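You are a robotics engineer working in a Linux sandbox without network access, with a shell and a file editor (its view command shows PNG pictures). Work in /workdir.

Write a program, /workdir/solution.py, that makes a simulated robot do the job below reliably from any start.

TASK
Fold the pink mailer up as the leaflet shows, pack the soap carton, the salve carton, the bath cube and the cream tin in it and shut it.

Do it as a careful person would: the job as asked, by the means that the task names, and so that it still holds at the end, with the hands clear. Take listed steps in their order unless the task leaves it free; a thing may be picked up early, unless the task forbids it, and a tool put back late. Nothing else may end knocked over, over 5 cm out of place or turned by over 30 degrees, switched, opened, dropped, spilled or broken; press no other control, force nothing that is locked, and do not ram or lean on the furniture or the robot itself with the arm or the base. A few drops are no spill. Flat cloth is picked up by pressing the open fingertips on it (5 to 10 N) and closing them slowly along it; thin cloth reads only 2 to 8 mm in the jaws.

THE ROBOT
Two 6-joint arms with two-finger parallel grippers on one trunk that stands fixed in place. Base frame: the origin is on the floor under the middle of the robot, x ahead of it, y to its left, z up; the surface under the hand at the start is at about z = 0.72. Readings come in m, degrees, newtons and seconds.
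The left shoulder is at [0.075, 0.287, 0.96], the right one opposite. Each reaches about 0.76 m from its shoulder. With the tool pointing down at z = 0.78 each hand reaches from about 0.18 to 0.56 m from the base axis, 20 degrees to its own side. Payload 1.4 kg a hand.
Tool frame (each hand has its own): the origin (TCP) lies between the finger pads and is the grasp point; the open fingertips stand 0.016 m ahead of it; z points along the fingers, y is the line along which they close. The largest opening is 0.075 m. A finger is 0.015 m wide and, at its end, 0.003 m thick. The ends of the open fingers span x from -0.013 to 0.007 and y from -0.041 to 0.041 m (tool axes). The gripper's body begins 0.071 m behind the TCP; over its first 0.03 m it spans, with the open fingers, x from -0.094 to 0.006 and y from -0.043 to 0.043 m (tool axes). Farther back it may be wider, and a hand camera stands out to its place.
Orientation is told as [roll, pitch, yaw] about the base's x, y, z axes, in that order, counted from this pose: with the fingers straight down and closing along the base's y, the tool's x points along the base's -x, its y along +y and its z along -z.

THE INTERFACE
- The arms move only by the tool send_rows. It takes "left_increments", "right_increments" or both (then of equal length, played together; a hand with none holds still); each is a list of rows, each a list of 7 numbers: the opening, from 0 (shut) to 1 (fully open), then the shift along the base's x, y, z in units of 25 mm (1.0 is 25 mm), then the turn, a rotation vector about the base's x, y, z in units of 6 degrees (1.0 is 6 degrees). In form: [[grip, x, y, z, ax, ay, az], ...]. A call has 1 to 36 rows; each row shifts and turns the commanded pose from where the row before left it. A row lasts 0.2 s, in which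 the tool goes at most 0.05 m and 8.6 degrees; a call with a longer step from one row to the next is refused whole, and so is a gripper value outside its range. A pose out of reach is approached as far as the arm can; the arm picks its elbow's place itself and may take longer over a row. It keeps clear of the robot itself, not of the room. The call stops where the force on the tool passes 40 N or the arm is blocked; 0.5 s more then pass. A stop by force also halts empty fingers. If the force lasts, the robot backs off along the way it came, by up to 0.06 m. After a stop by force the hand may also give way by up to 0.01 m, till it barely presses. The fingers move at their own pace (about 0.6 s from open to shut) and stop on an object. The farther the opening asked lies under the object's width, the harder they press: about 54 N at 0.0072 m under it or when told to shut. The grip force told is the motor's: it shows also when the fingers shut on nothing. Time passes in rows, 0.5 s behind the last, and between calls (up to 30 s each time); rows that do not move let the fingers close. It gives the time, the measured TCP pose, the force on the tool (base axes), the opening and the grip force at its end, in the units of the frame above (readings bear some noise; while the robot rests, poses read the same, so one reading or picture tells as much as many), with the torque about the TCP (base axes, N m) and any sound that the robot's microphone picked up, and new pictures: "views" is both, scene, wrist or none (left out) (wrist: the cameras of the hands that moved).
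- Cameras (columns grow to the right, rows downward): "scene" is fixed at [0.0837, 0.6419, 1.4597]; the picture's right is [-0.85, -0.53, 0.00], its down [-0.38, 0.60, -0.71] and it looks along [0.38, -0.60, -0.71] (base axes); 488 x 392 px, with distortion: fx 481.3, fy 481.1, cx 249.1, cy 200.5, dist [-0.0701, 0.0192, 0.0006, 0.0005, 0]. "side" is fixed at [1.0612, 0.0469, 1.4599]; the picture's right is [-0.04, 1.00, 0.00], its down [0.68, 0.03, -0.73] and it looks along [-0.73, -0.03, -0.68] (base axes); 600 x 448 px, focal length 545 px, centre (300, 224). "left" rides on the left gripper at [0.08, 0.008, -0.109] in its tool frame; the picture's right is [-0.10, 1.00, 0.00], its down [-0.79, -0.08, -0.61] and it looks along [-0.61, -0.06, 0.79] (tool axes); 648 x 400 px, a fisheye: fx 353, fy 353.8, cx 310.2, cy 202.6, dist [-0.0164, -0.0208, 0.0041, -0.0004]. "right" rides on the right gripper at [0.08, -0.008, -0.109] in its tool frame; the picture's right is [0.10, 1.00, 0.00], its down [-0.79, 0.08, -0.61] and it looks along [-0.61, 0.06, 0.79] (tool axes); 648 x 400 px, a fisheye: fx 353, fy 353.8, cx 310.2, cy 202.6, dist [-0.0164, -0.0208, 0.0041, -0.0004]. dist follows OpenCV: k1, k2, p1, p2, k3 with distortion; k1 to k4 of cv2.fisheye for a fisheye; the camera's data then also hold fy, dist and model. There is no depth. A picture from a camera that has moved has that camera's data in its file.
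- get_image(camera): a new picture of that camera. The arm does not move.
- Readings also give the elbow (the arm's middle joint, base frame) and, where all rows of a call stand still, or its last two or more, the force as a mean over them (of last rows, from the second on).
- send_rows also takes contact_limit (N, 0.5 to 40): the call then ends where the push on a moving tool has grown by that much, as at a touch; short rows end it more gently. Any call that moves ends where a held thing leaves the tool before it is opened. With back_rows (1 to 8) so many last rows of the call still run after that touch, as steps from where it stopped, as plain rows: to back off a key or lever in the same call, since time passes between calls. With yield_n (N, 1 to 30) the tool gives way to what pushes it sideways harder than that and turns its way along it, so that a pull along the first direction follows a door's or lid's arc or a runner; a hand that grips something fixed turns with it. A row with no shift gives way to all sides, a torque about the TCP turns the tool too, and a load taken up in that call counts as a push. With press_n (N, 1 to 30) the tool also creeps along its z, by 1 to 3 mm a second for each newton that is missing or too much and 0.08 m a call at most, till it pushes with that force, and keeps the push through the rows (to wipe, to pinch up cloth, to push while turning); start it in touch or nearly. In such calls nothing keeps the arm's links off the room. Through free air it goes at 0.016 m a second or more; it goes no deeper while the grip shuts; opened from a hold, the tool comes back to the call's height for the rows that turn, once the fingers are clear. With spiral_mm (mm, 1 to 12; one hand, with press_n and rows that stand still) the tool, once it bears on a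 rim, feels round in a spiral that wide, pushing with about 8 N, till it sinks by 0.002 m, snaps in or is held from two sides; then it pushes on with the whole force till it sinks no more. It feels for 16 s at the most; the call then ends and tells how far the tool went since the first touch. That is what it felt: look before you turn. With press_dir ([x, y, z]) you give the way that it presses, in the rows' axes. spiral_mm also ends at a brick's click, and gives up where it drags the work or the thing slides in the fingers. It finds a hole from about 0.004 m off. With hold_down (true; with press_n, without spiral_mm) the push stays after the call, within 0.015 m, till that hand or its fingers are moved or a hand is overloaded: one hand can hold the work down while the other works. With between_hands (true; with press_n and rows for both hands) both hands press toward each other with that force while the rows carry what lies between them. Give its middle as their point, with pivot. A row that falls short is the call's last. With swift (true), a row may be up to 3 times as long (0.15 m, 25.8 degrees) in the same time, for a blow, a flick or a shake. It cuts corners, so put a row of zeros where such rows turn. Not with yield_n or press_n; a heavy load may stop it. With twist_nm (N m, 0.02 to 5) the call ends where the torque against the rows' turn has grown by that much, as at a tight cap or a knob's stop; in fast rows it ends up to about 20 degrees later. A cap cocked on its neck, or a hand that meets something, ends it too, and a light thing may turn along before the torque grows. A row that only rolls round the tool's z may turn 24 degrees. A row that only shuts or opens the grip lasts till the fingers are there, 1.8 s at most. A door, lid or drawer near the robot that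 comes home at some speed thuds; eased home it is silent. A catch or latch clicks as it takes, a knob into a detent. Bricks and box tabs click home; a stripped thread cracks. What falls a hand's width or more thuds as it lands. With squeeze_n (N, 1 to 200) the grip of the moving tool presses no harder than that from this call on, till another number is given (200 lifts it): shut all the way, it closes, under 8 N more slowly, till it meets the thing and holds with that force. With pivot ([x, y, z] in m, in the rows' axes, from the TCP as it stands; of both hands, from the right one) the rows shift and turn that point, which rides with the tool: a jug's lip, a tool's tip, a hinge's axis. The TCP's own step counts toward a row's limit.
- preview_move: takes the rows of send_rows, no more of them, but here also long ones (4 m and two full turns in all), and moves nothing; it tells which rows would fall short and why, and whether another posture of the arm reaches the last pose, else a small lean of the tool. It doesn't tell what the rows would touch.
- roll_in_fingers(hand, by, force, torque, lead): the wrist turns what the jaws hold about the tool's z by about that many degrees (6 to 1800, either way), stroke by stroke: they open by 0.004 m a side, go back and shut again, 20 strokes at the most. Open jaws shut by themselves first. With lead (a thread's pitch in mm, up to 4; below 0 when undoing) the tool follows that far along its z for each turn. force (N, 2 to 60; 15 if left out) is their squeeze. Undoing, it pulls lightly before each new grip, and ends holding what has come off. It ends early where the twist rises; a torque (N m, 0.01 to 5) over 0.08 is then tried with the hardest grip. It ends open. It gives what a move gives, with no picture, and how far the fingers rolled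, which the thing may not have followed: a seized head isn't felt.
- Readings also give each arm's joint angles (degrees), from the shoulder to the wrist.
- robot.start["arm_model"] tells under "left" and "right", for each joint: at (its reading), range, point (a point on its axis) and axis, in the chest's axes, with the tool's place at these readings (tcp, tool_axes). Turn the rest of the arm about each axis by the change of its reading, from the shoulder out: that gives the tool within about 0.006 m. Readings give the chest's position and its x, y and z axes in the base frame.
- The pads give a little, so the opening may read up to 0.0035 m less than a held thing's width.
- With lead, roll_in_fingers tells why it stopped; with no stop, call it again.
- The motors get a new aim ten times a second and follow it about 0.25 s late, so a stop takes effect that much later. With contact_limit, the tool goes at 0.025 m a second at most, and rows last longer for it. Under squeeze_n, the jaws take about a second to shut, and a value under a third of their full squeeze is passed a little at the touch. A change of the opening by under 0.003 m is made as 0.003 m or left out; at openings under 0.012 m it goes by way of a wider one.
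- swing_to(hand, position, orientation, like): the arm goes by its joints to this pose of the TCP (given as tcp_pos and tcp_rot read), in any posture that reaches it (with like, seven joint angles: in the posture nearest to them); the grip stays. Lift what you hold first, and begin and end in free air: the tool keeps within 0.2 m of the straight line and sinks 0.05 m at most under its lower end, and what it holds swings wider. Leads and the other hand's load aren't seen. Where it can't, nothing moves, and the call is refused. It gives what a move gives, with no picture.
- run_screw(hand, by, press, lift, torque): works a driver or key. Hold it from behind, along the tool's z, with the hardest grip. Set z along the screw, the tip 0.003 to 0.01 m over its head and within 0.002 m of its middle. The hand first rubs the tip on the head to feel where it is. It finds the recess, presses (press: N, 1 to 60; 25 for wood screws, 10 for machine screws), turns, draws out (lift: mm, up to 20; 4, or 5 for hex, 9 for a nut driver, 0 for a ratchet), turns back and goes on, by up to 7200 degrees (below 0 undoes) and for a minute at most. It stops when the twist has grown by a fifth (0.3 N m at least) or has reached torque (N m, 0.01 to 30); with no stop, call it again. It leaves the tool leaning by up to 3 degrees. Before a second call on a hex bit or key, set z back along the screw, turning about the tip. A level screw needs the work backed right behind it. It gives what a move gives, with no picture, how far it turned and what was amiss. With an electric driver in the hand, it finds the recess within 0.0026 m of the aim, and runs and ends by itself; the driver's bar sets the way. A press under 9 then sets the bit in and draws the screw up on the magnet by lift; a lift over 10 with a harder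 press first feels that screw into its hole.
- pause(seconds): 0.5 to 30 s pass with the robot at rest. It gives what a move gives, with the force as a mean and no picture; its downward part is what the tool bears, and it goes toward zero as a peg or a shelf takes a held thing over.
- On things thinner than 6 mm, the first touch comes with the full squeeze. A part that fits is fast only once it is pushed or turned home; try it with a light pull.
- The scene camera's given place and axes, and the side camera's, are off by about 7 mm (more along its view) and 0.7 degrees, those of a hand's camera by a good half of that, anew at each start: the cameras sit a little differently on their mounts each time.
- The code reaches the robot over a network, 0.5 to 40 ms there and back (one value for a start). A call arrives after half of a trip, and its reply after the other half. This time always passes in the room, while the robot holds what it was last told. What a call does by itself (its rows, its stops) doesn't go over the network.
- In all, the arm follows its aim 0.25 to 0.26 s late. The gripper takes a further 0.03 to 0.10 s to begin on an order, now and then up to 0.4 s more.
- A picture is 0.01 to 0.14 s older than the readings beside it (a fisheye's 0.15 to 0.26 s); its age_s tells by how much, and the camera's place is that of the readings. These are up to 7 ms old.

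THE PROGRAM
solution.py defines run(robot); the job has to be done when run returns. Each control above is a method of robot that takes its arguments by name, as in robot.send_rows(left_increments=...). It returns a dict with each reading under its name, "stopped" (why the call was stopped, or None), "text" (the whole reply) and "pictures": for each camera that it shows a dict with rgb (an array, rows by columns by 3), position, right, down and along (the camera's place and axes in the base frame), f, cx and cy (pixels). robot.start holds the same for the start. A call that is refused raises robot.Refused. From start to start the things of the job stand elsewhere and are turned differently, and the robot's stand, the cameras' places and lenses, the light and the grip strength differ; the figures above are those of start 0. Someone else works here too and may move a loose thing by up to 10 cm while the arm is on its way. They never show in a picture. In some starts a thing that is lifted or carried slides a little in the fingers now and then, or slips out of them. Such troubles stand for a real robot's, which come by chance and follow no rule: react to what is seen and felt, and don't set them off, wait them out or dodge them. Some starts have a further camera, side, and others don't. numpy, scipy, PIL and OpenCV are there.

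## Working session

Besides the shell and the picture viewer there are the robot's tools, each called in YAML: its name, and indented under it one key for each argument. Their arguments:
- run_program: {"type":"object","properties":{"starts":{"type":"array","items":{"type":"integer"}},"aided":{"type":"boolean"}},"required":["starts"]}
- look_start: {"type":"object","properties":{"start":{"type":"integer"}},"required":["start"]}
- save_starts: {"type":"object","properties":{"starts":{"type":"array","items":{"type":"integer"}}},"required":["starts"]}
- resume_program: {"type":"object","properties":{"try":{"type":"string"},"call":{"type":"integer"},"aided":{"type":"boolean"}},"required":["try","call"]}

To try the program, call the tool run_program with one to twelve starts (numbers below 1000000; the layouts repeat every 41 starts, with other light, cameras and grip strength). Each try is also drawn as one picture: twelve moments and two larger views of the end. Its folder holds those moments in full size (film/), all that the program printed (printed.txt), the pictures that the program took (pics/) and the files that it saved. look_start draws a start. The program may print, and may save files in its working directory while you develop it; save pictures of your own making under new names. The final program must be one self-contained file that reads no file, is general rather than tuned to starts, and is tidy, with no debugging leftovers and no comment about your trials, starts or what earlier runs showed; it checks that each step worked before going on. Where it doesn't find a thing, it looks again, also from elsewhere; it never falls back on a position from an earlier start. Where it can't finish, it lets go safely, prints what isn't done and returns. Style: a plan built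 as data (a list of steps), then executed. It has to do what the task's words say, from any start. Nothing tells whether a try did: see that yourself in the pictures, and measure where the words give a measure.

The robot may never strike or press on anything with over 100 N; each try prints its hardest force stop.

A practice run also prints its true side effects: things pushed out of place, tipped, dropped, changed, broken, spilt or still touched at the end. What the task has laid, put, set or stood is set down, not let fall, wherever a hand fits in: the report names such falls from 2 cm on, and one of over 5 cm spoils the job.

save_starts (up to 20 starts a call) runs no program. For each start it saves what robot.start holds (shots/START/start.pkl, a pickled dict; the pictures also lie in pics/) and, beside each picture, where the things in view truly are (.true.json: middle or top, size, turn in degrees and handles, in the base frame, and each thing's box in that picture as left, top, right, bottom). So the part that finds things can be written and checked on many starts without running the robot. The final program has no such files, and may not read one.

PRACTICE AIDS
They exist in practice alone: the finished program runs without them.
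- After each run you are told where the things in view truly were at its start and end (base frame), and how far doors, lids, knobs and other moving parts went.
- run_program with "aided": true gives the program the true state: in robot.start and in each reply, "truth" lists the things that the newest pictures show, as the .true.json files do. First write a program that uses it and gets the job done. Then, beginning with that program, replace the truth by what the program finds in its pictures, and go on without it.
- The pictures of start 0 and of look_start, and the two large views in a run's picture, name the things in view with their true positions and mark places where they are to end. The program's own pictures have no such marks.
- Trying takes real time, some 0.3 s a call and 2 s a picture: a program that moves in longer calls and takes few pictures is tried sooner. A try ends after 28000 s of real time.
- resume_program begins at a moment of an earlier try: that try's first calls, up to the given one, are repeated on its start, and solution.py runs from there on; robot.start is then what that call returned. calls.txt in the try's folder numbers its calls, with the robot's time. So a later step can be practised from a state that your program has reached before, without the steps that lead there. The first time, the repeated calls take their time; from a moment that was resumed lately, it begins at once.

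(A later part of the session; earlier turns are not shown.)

```bash
cd /workdir/dev; cat body.py job.py
```

```text
from kin import *
from scipy.spatial import cKDTree
from scipy.spatial.distance import cdist

# ---------------------------------------------------------------- moving the hands
# Poses are those of the point between the fingers' ends, with the tool's axes, in
# the world: the base's frame, raised to the table.

HANDS = ('left', 'right')
TABLE = frame(origin=(0, 0, 720))
TIPS = frame(origin=(0, 0, 15.5))
OPEN = 75.0
TRUNK = np.array([155.0, 131.0])
STIFFNESS = np.array([78.0, 78.0, 78.0, 10.0, 10.0, 10.0])
FRICTION = np.array([0.25, 0.76, 0.28, 0.15, 0.34, 0.35])


FINGER = np.array([(0, -6, 6, 2.5), (15, -19, 7, 5), (35, -37, 8, 10), (50, -53, 9, 17), (63, -84, 10, 28)], float)


class Trouble(Exception):
    """A step did not go as planned."""


def block(*spans, step=14.0):
    """Points on the faces of a box."""
    axes = [np.linspace(a, b, math.ceil((b - a) / step) + 1) for a, b in spans]
    grid = np.stack(np.meshgrid(*axes), -1).reshape(-1, 3)
    return grid[np.any([(grid[:, i] == a) | (grid[:, i] == b) for i, (a, b) in enumerate(spans)], 0)]


def finger_points(opening):
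    points = []
    for depth in (0, 7, 15, 25, 35, 43, 50, 57, 63):
        low, high, thick = (np.interp(depth, FINGER[:, 0], FINGER[:, i]) for i in (1, 2, 3))
        for x in np.linspace(low, high, 3 + depth // 15):
            points += [(x, s * (opening / 2 + y), -depth) for s in (1, -1) for y in (0, thick)]
    return np.array(points)


@functools.lru_cache(maxsize=None)
def hand_shape(opening, side):
    """Balls (x, y, z, radius) that stand for the gripper, in the frame of its tips."""
    wide = 30 + opening / 2
    points = np.concatenate([finger_points(opening), block((-94, 10), (-wide, wide), (-80, -68), step=20),
                             block((-94, 6), (-43, 43), (-102, -80), step=20)])
    balls = [(-44, 0, -depth, 31) for depth in (120, 140, 160, 185)] + [(-80, 0, -112, 18), (86, -8 * side, -138, 19)]
    balls += [(x, -8 * side, -138, 7) for x in range(-10, 70, 10)]
    return np.concatenate([np.c_[points, np.zeros(len(points))], balls])


def gap(first, second):
    return (cdist(first[:, :3], second[:, :3]) - first[:, 3:] - second[:, 3]).min()


def trunk_gap(shape):
    """What is left of the room that the robot keeps between an arm and its own trunk."""
    beyond = shape[:, [0, 2]] - TRUNK
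    return (np.linalg.norm(np.maximum(beyond, 0), axis=1) + np.minimum(beyond.max(1), 0) - shape[:, 3]).min() - 12


class Hand:
    """One arm with what is known of its errors, and what it was last told."""

    empty_at, aim_is_sure = 1.2, True

    def __init__(self, name, start):
        self.name = name
        self.side = 1 if name == 'right' else -1
        self.arm = Arm(start['arm_model'][name], np.array(start['chest position']))
        self.mount = inverse(tool_pose(start, name) @ TIPS) @ camera_pose(start['pictures'][name])
        self.way = np.zeros(6)
        self.force = np.zeros(6)
        self.set_errors(np.zeros(18))
        self.read(start)
        self.aim = tool_pose(start, name)
        self.goal, self.opening = self.pose, min(OPEN, self.width)
        self.wanted = self.joints

    def set_errors(self, errors):
        """Offsets of the joints, of the camera on the hand and of the arm's foot: six numbers each."""
        self.errors = errors
        self.offsets = errors[:6] * [0, 1, 1, 1, 1, 1]
        foot = frame(origin=self.arm.points[0])
        self.base = inverse(TABLE) @ foot @ nudge(errors[12:]) @ inverse(foot)
        self.camera = self.mount @ nudge(errors[6:12])

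    def read(self, reply):
        self.joints = self.arm.joints(tool_pose(reply, self.name))
        self.width = 1000 * reply[self.name + '_grip_width']
        self.felt = np.array(reply[self.name + '_contact_force'])

    def pose_at(self, joints):
        return self.base @ self.arm.chain(joints + self.offsets)[0] @ TIPS

    @property
    def pose(self):
        return self.pose_at(self.joints)

    @property
    def grip(self):
        return min(1.0, max(0.0, float(self.opening) / OPEN))

    def joints_for(self, pose):
        joints = self.arm.joints(inverse(self.base) @ pose @ inverse(TIPS))
        return None if joints is None else joints - self.offsets

    def margin(self, pose):
        return self.arm.margin(self.joints_for(pose))

    def reaches(self, pose, opening, spare=0):
        return self.margin(pose) >= 1 + spare and trunk_gap(self.shape(pose, opening)) >= spare

    def shape(self, pose, opening):
        """Balls that stand for the hand and its arm, in the world."""
        hand = hand_shape(2 * round(float(opening) / 2), self.side)
        tool, points, axes = self.arm.chain(self.joints_for(pose) + self.offsets)
        _, shoulder, elbow, wrist, yoke, _ = carry(self.base, points)
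        centre = carry(self.base @ tool, self.arm.centre)
        links = [np.c_[np.linspace(shoulder, elbow, 8), np.full(8, 36)], np.c_[np.linspace(elbow, wrist, 9), np.full(9, 36)],
                 [(*wrist, 45), (*(centre + 65 * unit(yoke - centre)), 37), (*(wrist + centre) / 2, 36)]]
        return np.concatenate([np.c_[carry(pose, hand[:, :3]), hand[:, 3]], *links])

    def levers(self, joints):
        """The joints' torques for a unit push of the tips along, and a unit twist about, each of the world's axes."""
        tool, points, axes = self.arm.chain(joints)
        return np.c_[np.cross(axes, (tool @ TIPS)[:3, 3] - points) / 1000, axes]

    def lacking(self):
        """The further push at the tips that would make up for the joints' lag."""
        give = np.degrees(self.levers(self.joints)[:, :3] / STIFFNESS[:, None])
        return np.linalg.solve(give.T @ give + 0.004 * np.eye(3), give.T @ (self.wanted - self.joints))

    def aim_for(self, pose, opening, force):
        """What to tell the arm to bring the tips to a pose and push there: led ahead by the joints' friction and give."""
        joints = self.joints_for(pose)
        self.way = np.clip(self.way + (joints - self.wanted) / 0.03, -1, 1)
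        lead = FRICTION * self.way + np.degrees(self.levers(joints) @ force / STIFFNESS)
        self.wanted, self.goal, self.opening, self.force = joints, pose, opening, force
        return self.arm.chain(joints + lead)[0], self.grip

    def step_to(self, aim):
        """The shift and turn to a new aim, in the units of a row."""
        step = np.r_[(aim - self.aim)[:3, 3] / 25, turn_of(aim[:3, :3] @ self.aim[:3, :3].T) / 6]
        self.aim = aim
        return step


class Body:
    """Both hands."""

    def __init__(self, robot):
        self.robot = robot
        self.hands = {name: Hand(name, robot.start) for name in HANDS}
        self.left, self.right = self.hands.values()
        self.reply, self.clicks, self.draw = robot.start, 0, np.random.default_rng(0)

    def lay_out(self, paths, speed):
        """Cuts paths of (pose, opening, force) into steps of one row, the same number for each hand."""
        steps = {hand: [(hand.goal, hand.opening, hand.force)] for hand in paths}
        for index in range(max(map(len, paths.values()))):
            legs, count = {}, 1
            for hand, path in paths.items():
                begin = steps[hand][-1]
                point = path[index] if index < len(path) else begin
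                point = point if isinstance(point, tuple) else (point,)
                end = tuple(old if new is None else np.asarray(new, float)
                            for old, new in zip(begin, point + (None, None)))
                far = np.linalg.norm((end[0] - begin[0])[:3, 3]) / speed
                round_ = np.linalg.norm(turn_of(end[0][:3, :3] @ begin[0][:3, :3].T)) / min(8.0, 2 + speed / 4)
                count = max(count, math.ceil(max(far, round_, np.linalg.norm((end[2] - begin[2]) * [1, 1, 1, 5, 5, 5]) / 4)))
                legs[hand] = begin, end
            for hand, (begin, end) in legs.items():
                for share in np.arange(1, count + 1) / count:
                    steps[hand].append((blend(begin[0], end[0], share), begin[1] + share * (end[1] - begin[1]),
                                        begin[2] + share * (end[2] - begin[2])))
        return {hand: list_[1:] for hand, list_ in steps.items()}

    def check(self, steps):
        """Raises where a hand would not reach, or the arms would meet."""
        for hand, list_ in steps.items():
            for pose, opening, _ in list_:
                if not hand.reaches(pose, opening):
                    raise Trouble(f'the {hand.name} hand cannot reach {pose[:3, 3].round()}')
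        shapes = {hand: hand.shape(hand.goal, hand.opening) for hand in self.hands.values()}
        least = min(8.0, gap(*shapes.values()) - 1)
        for index in range(len(next(iter(steps.values())))):
            shapes.update({hand: hand.shape(*list_[index][:2]) for hand, list_ in steps.items()})
            if gap(*shapes.values()) < least:
                raise Trouble('the arms would meet')

    def move(self, paths, speed=30.0, wait=0, **options):
        steps = self.lay_out(paths, speed)
        self.check(steps)
        aims = [{hand: hand.aim_for(*step) for hand, step in zip(steps, together)} for together in zip(*steps.values())]
        aims += aims[-1:] * wait
        idle = {hand: (hand.aim, hand.grip) for hand in self.hands.values() if hand not in paths}
        for _ in range(6):
            aims = self.play(aims, options)
            if not aims:
                return
            if idle:
                self.play([idle], {})
        raise Trouble('the fingers keep catching on something')

    def play(self, aims, options):
        """Sends the aims as rows. Gives those that are left if the fingers' loss of a passing touch has stopped them."""
        rows = []
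        for index, together in enumerate(aims):
            new = {hand: (grip, hand.step_to(aim)) for hand, (aim, grip) in together.items()}
            parts = math.ceil(max(max(np.linalg.norm(step[:3]) / 1.95, np.linalg.norm(step[3:]) / 1.4, 1e-9)
                                  for _, step in new.values()))
            rows += [(index, {hand: [grip, *(step / parts).tolist()] for hand, (grip, step) in new.items()})] * parts
        for first in range(0, len(rows), 36):
            call, before = rows[first:first + 36], self.reply
            reply = self.robot.send_rows(views='none', **options,
                                         **{hand.name + '_increments': [row[hand] for _, row in call] for hand in aims[0]})
            self.take(reply)
            if reply['stopped'] or any('out of reach' in key for key in reply):
                halted = list(self.hands.values() if reply['stopped'] else aims[0])
                for hand in halted:
                    hand.aim, hand.aim_is_sure = tool_pose(reply if hand in aims[0] else before, hand.name), False
                lost = re.search(r'row (\d+).*held thing left', str(reply['stopped']))
                index = call[min(int(lost[1]), len(call)) - 1][0] if lost else None
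                if lost and all(grip > 0 or hand.width > hand.empty_at for hand, (_, grip) in aims[index].items()):
                    return aims[index:]
                for hand in halted:
                    hand.goal, hand.wanted, hand.force = hand.pose, hand.joints, np.zeros(6)
                raise Trouble(f'a move was stopped: {reply["stopped"] or "out of reach"}')
        return []

    def renew_aim(self, hand):
        """Rows count from the robot's own aim, which a stop leaves a little uncertain; a swing on the spot sets it anew."""
        angles = Rotation.from_matrix(hand.aim[:3, :3] @ DOWN).as_euler('xyz', degrees=True)
        with contextlib.suppress(self.robot.Refused):
            self.take(self.robot.swing_to(hand=hand.name, position=(hand.aim[:3, 3] / 1000).tolist(),
                                          orientation=angles.tolist(), like=list(self.reply[hand.name + '_joint angles'])))
            hand.aim_is_sure = True

    def route(self, hand, poses):
        """Poses along a way through these, on which the joints turn evenly; None where one is out of reach."""
        if min(map(hand.margin, poses)) < 1:
            return None
        way = []
        for a, b in zip(poses, poses[1:]):
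            first, last = hand.joints_for(a), hand.joints_for(b)
            count = math.ceil(max(np.linalg.norm((b - a)[:3, 3]) / 30, np.abs(last - first).max() / 6, 1e-9))
            way += [hand.pose_at(first + share * (last - first)) for share in np.arange(1, count + 1) / count] + [b]
        return way

    def room(self, hand, pose, opening, things):
        """How far the hand and its arm keep from the things, the table, the trunk and the other arm."""
        shape = hand.shape(pose, opening)
        other = self.left if hand is self.right else self.right
        near = things.query(shape[:, :3], distance_upper_bound=100)[0]
        return min((near - shape[:, 3]).min(), (shape[:, 2] - shape[:, 3]).min(), trunk_gap(shape), pose[0, 3] - TRUNK[0] - 15,
                   gap(shape, other.shape(other.goal, other.opening)) - 6)

    def find_way(self, hand, pose, opening, points):
        """A clear way to a pose: straight, over the top, or round by poses drawn at random."""
        def raised(base, height, aside=0):
            return frame(base[:3, :3], [base[0, 3], base[1, 3] - hand.side * aside, max(height, base[2, 3])])

        def detours():
            yield []
            for aside in (0, 60, 120):
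                for height in (70, 110, 150, 200):
                    yield [raised(here, height, aside), raised(pose, height, aside)]
            for _ in range(150):
                yield [frame(turn(draw.normal(0, 12, 3)) @ end[:3, :3], end[:3, 3] + draw.normal([-30, -40 * hand.side, 60], 45))
                       for end in (here, pose)]

        if hand.margin(pose) < 1:
            raise Trouble(f'the {hand.name} hand cannot reach {pose[:3, 3].round()}')
        here, things, draw = hand.goal, cKDTree(points), self.draw
        ends = [(end, self.room(hand, end, opening, things) - 1.5) for end in (here, pose)]
        for between in detours():
            way = self.route(hand, [here, *between, pose])
            if way and all(self.room(hand, step, opening, things) >= min(
                    18, *(room + np.linalg.norm((step - end)[:3, 3]) / 8 for end, room in ends))
                    for step in way[len(way) // 2::4] + way):
                return way
        raise Trouble(f'no clear way for the {hand.name} hand to {pose[:3, 3].round()}')

    def take(self, reply):
        self.reply = reply
        self.clicks += str(reply.get('heard')).count('click')
        for hand in self.hands.values():
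            hand.read(reply)
from calib import *

# ---------------------------------------------------------------- the job's state, and looking at it


def tilted(yaw=0, out=0, back=0):
    """A hand that points down with its camera toward -y, turned by yaw, its top then leant toward +x and +y."""
    return turn([-back, out, 0]) @ turn(Z * (90 + yaw)) @ DOWN
< truncated lines 298-358 >
...opening, speed=40.0, wait=0, but=None, held=None):
        way = self.body.find_way(hand, pose, held or opening, self.obstacles(but))
        self.move({hand: [(step, opening, np.zeros(6)) for step in way]}, speed=speed, wait=wait)

    def view(self, camera):
        picture = self.robot.get_image(camera=camera)['pictures'][camera]
        hand = self.body.hands.get(camera)
        balls = np.concatenate([arm.shape(arm.pose, arm.width) for arm in self.body.hands.values() if arm is not hand])
        balls = balls[(balls[:, 3] > 0) | (np.arange(len(balls)) % 5 == 0)]
        if hand:
            doubt = np.array([1.2, 0.3]) * (1 + np.linalg.norm(hand.force[:3]) / 4) if self.calibrated else (30, 5)
            view = View(picture, hand.pose @ hand.camera, doubt, balls, hand)
        else:
            view = View(picture, self.fixed[camera], (0.7, 0.1) if self.calibrated else (7, 0.7), balls)
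        view.screen = self.mailer
        return view

    def views(self, hands):
        return [self.view(camera) for camera in (*(hand.name for hand in hands), *self.fixed)]

    def watch_pose(self, hand):
        """A pose beside the mailer, clear of its lid's swing, from which the hand's camera sees much of it."""
        picture, centre = self.robot.start['pictures'][hand.name], self.mailer.pose[:3, 3]
        options = []
        for heading, far, height, lean in itertools.product((55, 70, 85, 100), (200, 240), (130, 170), (15, 25, 35)):
            swing = turn(Z * hand.side * heading)
            pose = frame(swing @ turn(-Y * lean) @ DOWN, centre + swing @ [-far, 0, height])
            if hand.margin(pose) > 8:
                column, row = project(picture, pose @ hand.camera, self.mailer.points[::10]).T
                seen = np.mean((row > 0) & (row < 200) & (column > 0) & (column < 648))
                options.append((seen - far / 2000 + self.body.draw.normal(0, 0.01), pose))
        things = cKDTree(np.r_[self.obstacles(), carry(self.mailer.pose, LID_ROOM)])
        for _, pose in sorted(options, key=lambda option: -option[0]):
            if self.body.room(hand, pose, 0, things) > 22:
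                return pose
        raise Trouble(f'there is no place for the {hand.name} hand to watch from')

    def stand_back(self, *hands):
        """Brings the hands to where they watch the mailer."""
        for hand in hands:
            then = self.watching.get(hand.name)
            if then is None or offset(then, self.mailer.pose, 200) > 20:
                self.travel(hand, self.watch_pose(hand), 0, wait=1)
                self.watching[hand.name] = self.mailer.pose
            if not hand.aim_is_sure:
                self.body.renew_aim(hand)

    def look(self, hands, loose=None):
        """Finds the mailer anew; loose has the greatest angles of unknown creases. Gives how far it was off, and the views."""
        views, before, loose = self.views(hands), self.mailer, loose or {}
        found = follow(before, views, loose)[0]
        right, wrong = agreement(found, views)
        creeping = [crease for crease in ('front', 'back', 'lid') if before.angles[crease] > 8]
        self.mailer = before.changed(found.pose, {crease: found.angles[crease] for crease in (*loose, *creeping)})
        self.require(right > 4 * wrong + 2000, 'the mailer is not seen well')
        return offset(found.pose, before.pose), views

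    def survey(self, loose=None):
        hands = list(self.body.hands.values())
        self.stand_back(*hands)
        return self.look(hands, loose)[1]

    def on_mat(self, margin=0):
        x, y = GROUND[..., 0], GROUND[..., 1]
        return (x > self.near + margin) & (x < self.far - margin) & (y > self.right + margin) & (y < self.left - margin)

    def find_item(self, name, views, allowed):
        return find_item(name, FORMS[name] if name in self.fallen else FORMS[name][:1], views, allowed & self.on_mat(-40))

    def find_items(self, views, names):
        """Looks for these items all over the table; gives the names of those that do not show."""
        found = {name: self.find_item(name, views, True) for name in names}
        self.items.update({name: item for name, item in found.items() if item})
        return [name for name, item in found.items() if not item]

    def view_tray(self, hand, x):
        """A view down into the tray, between the open fingers."""
        self.travel(hand, self.mailer.pose @ at((x, -52, 100), tilted(0, 0, -4)), OPEN, wait=1)
        return self.view(hand.name)

    def seek_items(self, names):
        """Looks for these items in the tray and from above either side of the table, till all are found."""
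        hands, views = list(self.body.hands.values()), []
        self.stand_back(*hands)
        for hand in hands if self.mailer.angles['left top'] > 60 else ():
            with contextlib.suppress(Trouble):
                views.append(self.view_tray(hand, 35 * hand.side))
                self.stand_back(hand)
        for aside, ahead in ((300, 360), (420, 430), (220, 450), (380, 280)):
            for hand in hands:
                with contextlib.suppress(Trouble):
                    self.travel(hand, frame(turn(-Y * 10) @ DOWN, (ahead, -hand.side * aside, 150)), OPEN, wait=1)
                    views.append(self.view(hand.name))
            missing = self.find_items(views + self.views([]), names)
            if not missing:
                return
        raise Trouble(f'the {" and the ".join(missing)} cannot be found')

    def calibration_poses(self, hand):
        """Poses of many kinds from which the hand's camera sees a good part of the flat blank."""
        picture, centre = self.robot.start['pictures'][hand.name], self.mailer.pose[:3, 3]
        things, draw = cKDTree(self.obstacles()), self.body.draw
        for _ in range(4000):
            rotation = turn([hand.side * draw.uniform(-15, 55), draw.uniform(-35, 15), 0]) @ turn(
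                Z * hand.side * draw.uniform(-70, 110)) @ DOWN
            pose = frame(rotation, centre + draw.uniform([-120, -50, 65], [100, 200, 170]) * [1, -hand.side, 1])
            if hand.margin(pose) > 8 and pose[0, 3] < centre[0] + 100:
                column, row = project(picture, pose @ hand.camera, carry(self.mailer.pose, BLANK.rim)).T
                seen = (row > 0) & (row < 240) & (column > 0) & (column < 648)
                if seen.mean() > 0.5 and np.ptp(BLANK.rim[seen, 0]) > 300 and self.body.room(hand, pose, OPEN, things) > 55:
                    yield pose

    def get_bearings(self):
        """Finds the blank, works out the errors of arms and cameras from pictures of it, and maps the table."""
        hands, stiff = list(self.body.hands.values()), np.r_[30, 30, 10, np.full(len(BLANK.creases), 0.01)]
        self.calibrated = False
        views = self.views(hands)
        self.mailer = fit(search(Thing('mailer', BLANK, np.eye(4)), views, range(-180, 180, 5)), views, stiff, WIDE)[0]
        self.far = self.mailer.pose[0, 3] + 290
        shots = []

        def note(view, camera):
            located = locate_camera(view, self.mailer)
            if located:
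                shots.append((camera, view, view.hand.joints if view.hand else view.pose, *located))

        for view, camera in zip(views, (*HANDS, *self.fixed)):
            note(view, camera)
        for hand, other in (hands, hands[::-1]):
            self.stand_back(other)
            for pose in itertools.islice(self.calibration_poses(hand), 22):
                if sum(shot[0] == hand.name for shot in shots) < 11:
                    with contextlib.suppress(Trouble):
                        self.travel(hand, pose, OPEN, wait=1)
                        note(self.view(hand.name), hand.name)
        self.stand_back(*hands)
        for camera in (*HANDS, *self.fixed):
            note(self.view(camera), camera)
        self.require(all(sum(shot[0] == name for shot in shots) > 5 for name in HANDS), 'the blank is not seen well')
        motion, miss = calibrate(hands, [(view.hand, *rest) for _, view, *rest in shots])
        for hand in hands:
            hand.goal = hand.pose_at(hand.wanted)
        self.mailer = self.mailer.changed(motion @ self.mailer.pose)
        self.require(miss < 1.2, 'the pictures of the blank do not agree')
        located = {}
        for camera, view, _, pose, _ in shots:
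            view.pose, view.doubt = motion @ pose, (1.2, 0.3)
            located[camera] = view.pose
        self.fixed = {camera: located[camera] for camera in self.fixed if camera in located}
        self.calibrated = True
        views = [shot[1] for shot in shots]
        self.near, self.far, self.right, self.left = map_table(views, self.mailer)
        missing = self.find_items(views, GOODS)
        if missing:
            self.seek_items(missing)

    def let_go(self, first='right'):
        """One hand after the other takes its push off, opens and draws back from whatever it touches."""
        for hand in sorted(self.body.hands.values(), key=lambda hand: hand.name != first):
            if hand.name not in self.watching:
                opening = min(OPEN, hand.width + (0 if hand.width < 1.2 else 30 if hand.width < 20 else 10))
                for point in ((hand.pose, None, np.zeros(6)), jaws(opening)):
                    with contextlib.suppress(Trouble):
                        self.move({hand: [point]}, wait=2, squeeze_n=200)
                for pose in (moved(drawn_back(hand.goal, 75), z=10), moved(hand.goal, z=75), drawn_back(hand.goal, 35)):
                    with contextlib.suppress(Trouble):
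                        self.move({hand: [pose]}, speed=10, wait=1)
                        break


class Side:
    """One hand at its side of the mailer. Poses are given as for the right side and are mirrored for the left."""

    def __init__(self, job, name):
        self.job, self.name, self.hand = job, name, job.body.hands[name]
        self.mirror, self.mirror_tool = np.diag([self.hand.side, 1, 1, 1]), np.diag([1, self.hand.side, 1, 1])

    @property
    def other(self):
        return Side(self.job, HANDS[self.name == 'left'])

    @property
    def axes(self):
        return (self.job.mailer.pose @ self.mirror)[:3, :3]

    @property
    def here(self):
        return self.mirror @ inverse(self.job.mailer.pose) @ self.hand.goal @ self.mirror_tool

    @property
    def actual(self):
        return self.mirror @ inverse(self.job.mailer.pose) @ self.hand.pose @ self.mirror_tool

    def world(self, pose):
        return self.job.mailer.pose @ self.mirror @ pose @ self.mirror_tool

    def crease(self, name):
        return name if name in BLANK.creases else f'{self.name} {name}'

    def angle(self, name):
        return self.job.mailer.angles[self.crease(name)]

    def expect(self, angles):
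        self.job.mailer = self.job.mailer.changed(angles={self.crease(name): angle for name, angle in angles.items()})

    def go(self, *waypoints, **options):
        """Moves through waypoints: poses, or (pose, opening, push) with None for what stays."""
        path = []
        for point in waypoints:
            pose, opening, force = ((point if isinstance(point, tuple) else (point,)) + (None, None))[:3]
            if force is not None:
                force = (np.r_[force, np.zeros(6)][:6].reshape(2, 3) @ self.axes.T * [[1], [self.hand.side]]).ravel()
            path.append((None if pose is None else self.world(pose), opening, force))
        return self.job.move({self.hand: path}, **options)

    def approach(self, pose, opening, confirm=False):
        """Travels to a pose by a clear way. With confirm it then makes sure that the mailer is still in its place."""
        self.job.travel(self.hand, self.world(pose), opening, wait=int(confirm))
        if confirm:
            before = self.job.mailer
            self.job.require(self.job.look([self.hand])[0] < 12, 'the mailer has moved')
            self.job.mailer = self.job.mailer.changed(blend(before.pose, self.job.mailer.pose, 0.5))

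    def track(self, poses, most=9.0, within=5.0):
        """Goes from pose to pose and pushes as much harder as it takes to get there."""
        force = self.axes.T @ self.hand.force[:3]
        for pose in poses:
            for _ in range(3):
                self.go((pose, None, force), speed=7)
                force = force + 0.9 * self.axes.T @ self.hand.lacking()
                force *= min(1, most / (np.linalg.norm(force) + 1e-9))
                if np.linalg.norm((self.hand.pose - self.hand.goal)[:3, 3]) < within:
                    break


def thinned(points):
    return 10.0 * np.unique(np.round(points / 10), axis=0)


class Rehearsal(Job):
    """A stand-in for the job that only notes, in the mailer's frame, the poses that actions take and the room they need."""

    rehearsing = True

    def __init__(self, job):
        self.__dict__.update(job.__dict__)
        self.body = copy.copy(job.body)
        self.body.hands = {name: copy.copy(hand) for name, hand in job.body.hands.items()}
        self.poses, self.room = [], np.zeros((0, 3))

    def move(self, paths, **options):
        room = [self.room, carry(inverse(self.mailer.pose), self.mailer.points)]
        for hand, path in paths.items():
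            for pose, opening, _ in path:
                hand.width = hand.opening = hand.opening if opening is None else opening
                if pose is not None:
                    hand.goal, local = pose, inverse(self.mailer.pose) @ pose
                    self.poses.append((hand, local, hand.opening))
                    balls = hand_shape(2 * round(hand.opening / 2), hand.side)
                    room += [carry(local, balls[:, :3]) + np.outer(balls[:, 3], way) for way in (X, -X, Y, -Y, -Z)]
        self.room = thinned(np.concatenate(room))
        return {}

    def travel(self, hand, pose, opening, **options):
        self.move({hand: [(pose, opening, None)]})

    def look(self, hands, loose=None):
        return 0, []

    def skip(self, *_):
        pass

    require = stand_back = survey = pause = skip

    def slack(self, stance, floor=0.0):
        """What is to spare, roughly in degrees, with the mailer at that pose; the count ends once it is under floor."""
        room = carry(stance, self.room)
        least = min((stance[0, 3] - self.near + 20) / 3, (self.far - (room[:, 0] - room[:, 2] / 5).max()) / 3)
        for index, (hand, local, opening) in enumerate(self.poses):
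            pose = stance @ local
            least = min(least, hand.margin(pose), (pose[0, 3] - self.near + 42) / 3 if pose[2, 3] < 12 else 99)
            if least >= floor and pose[0, 3] < 420:
                least = min(least, trunk_gap(hand.shape(pose, opening)) / 1.5)
            if least < floor:
                self.poses.insert(0, self.poses.pop(index))
                break
        return least

    def footprint(self, stance):
        return carry(stance, self.room[self.room[:, 2] < 40])[:, :2]
```

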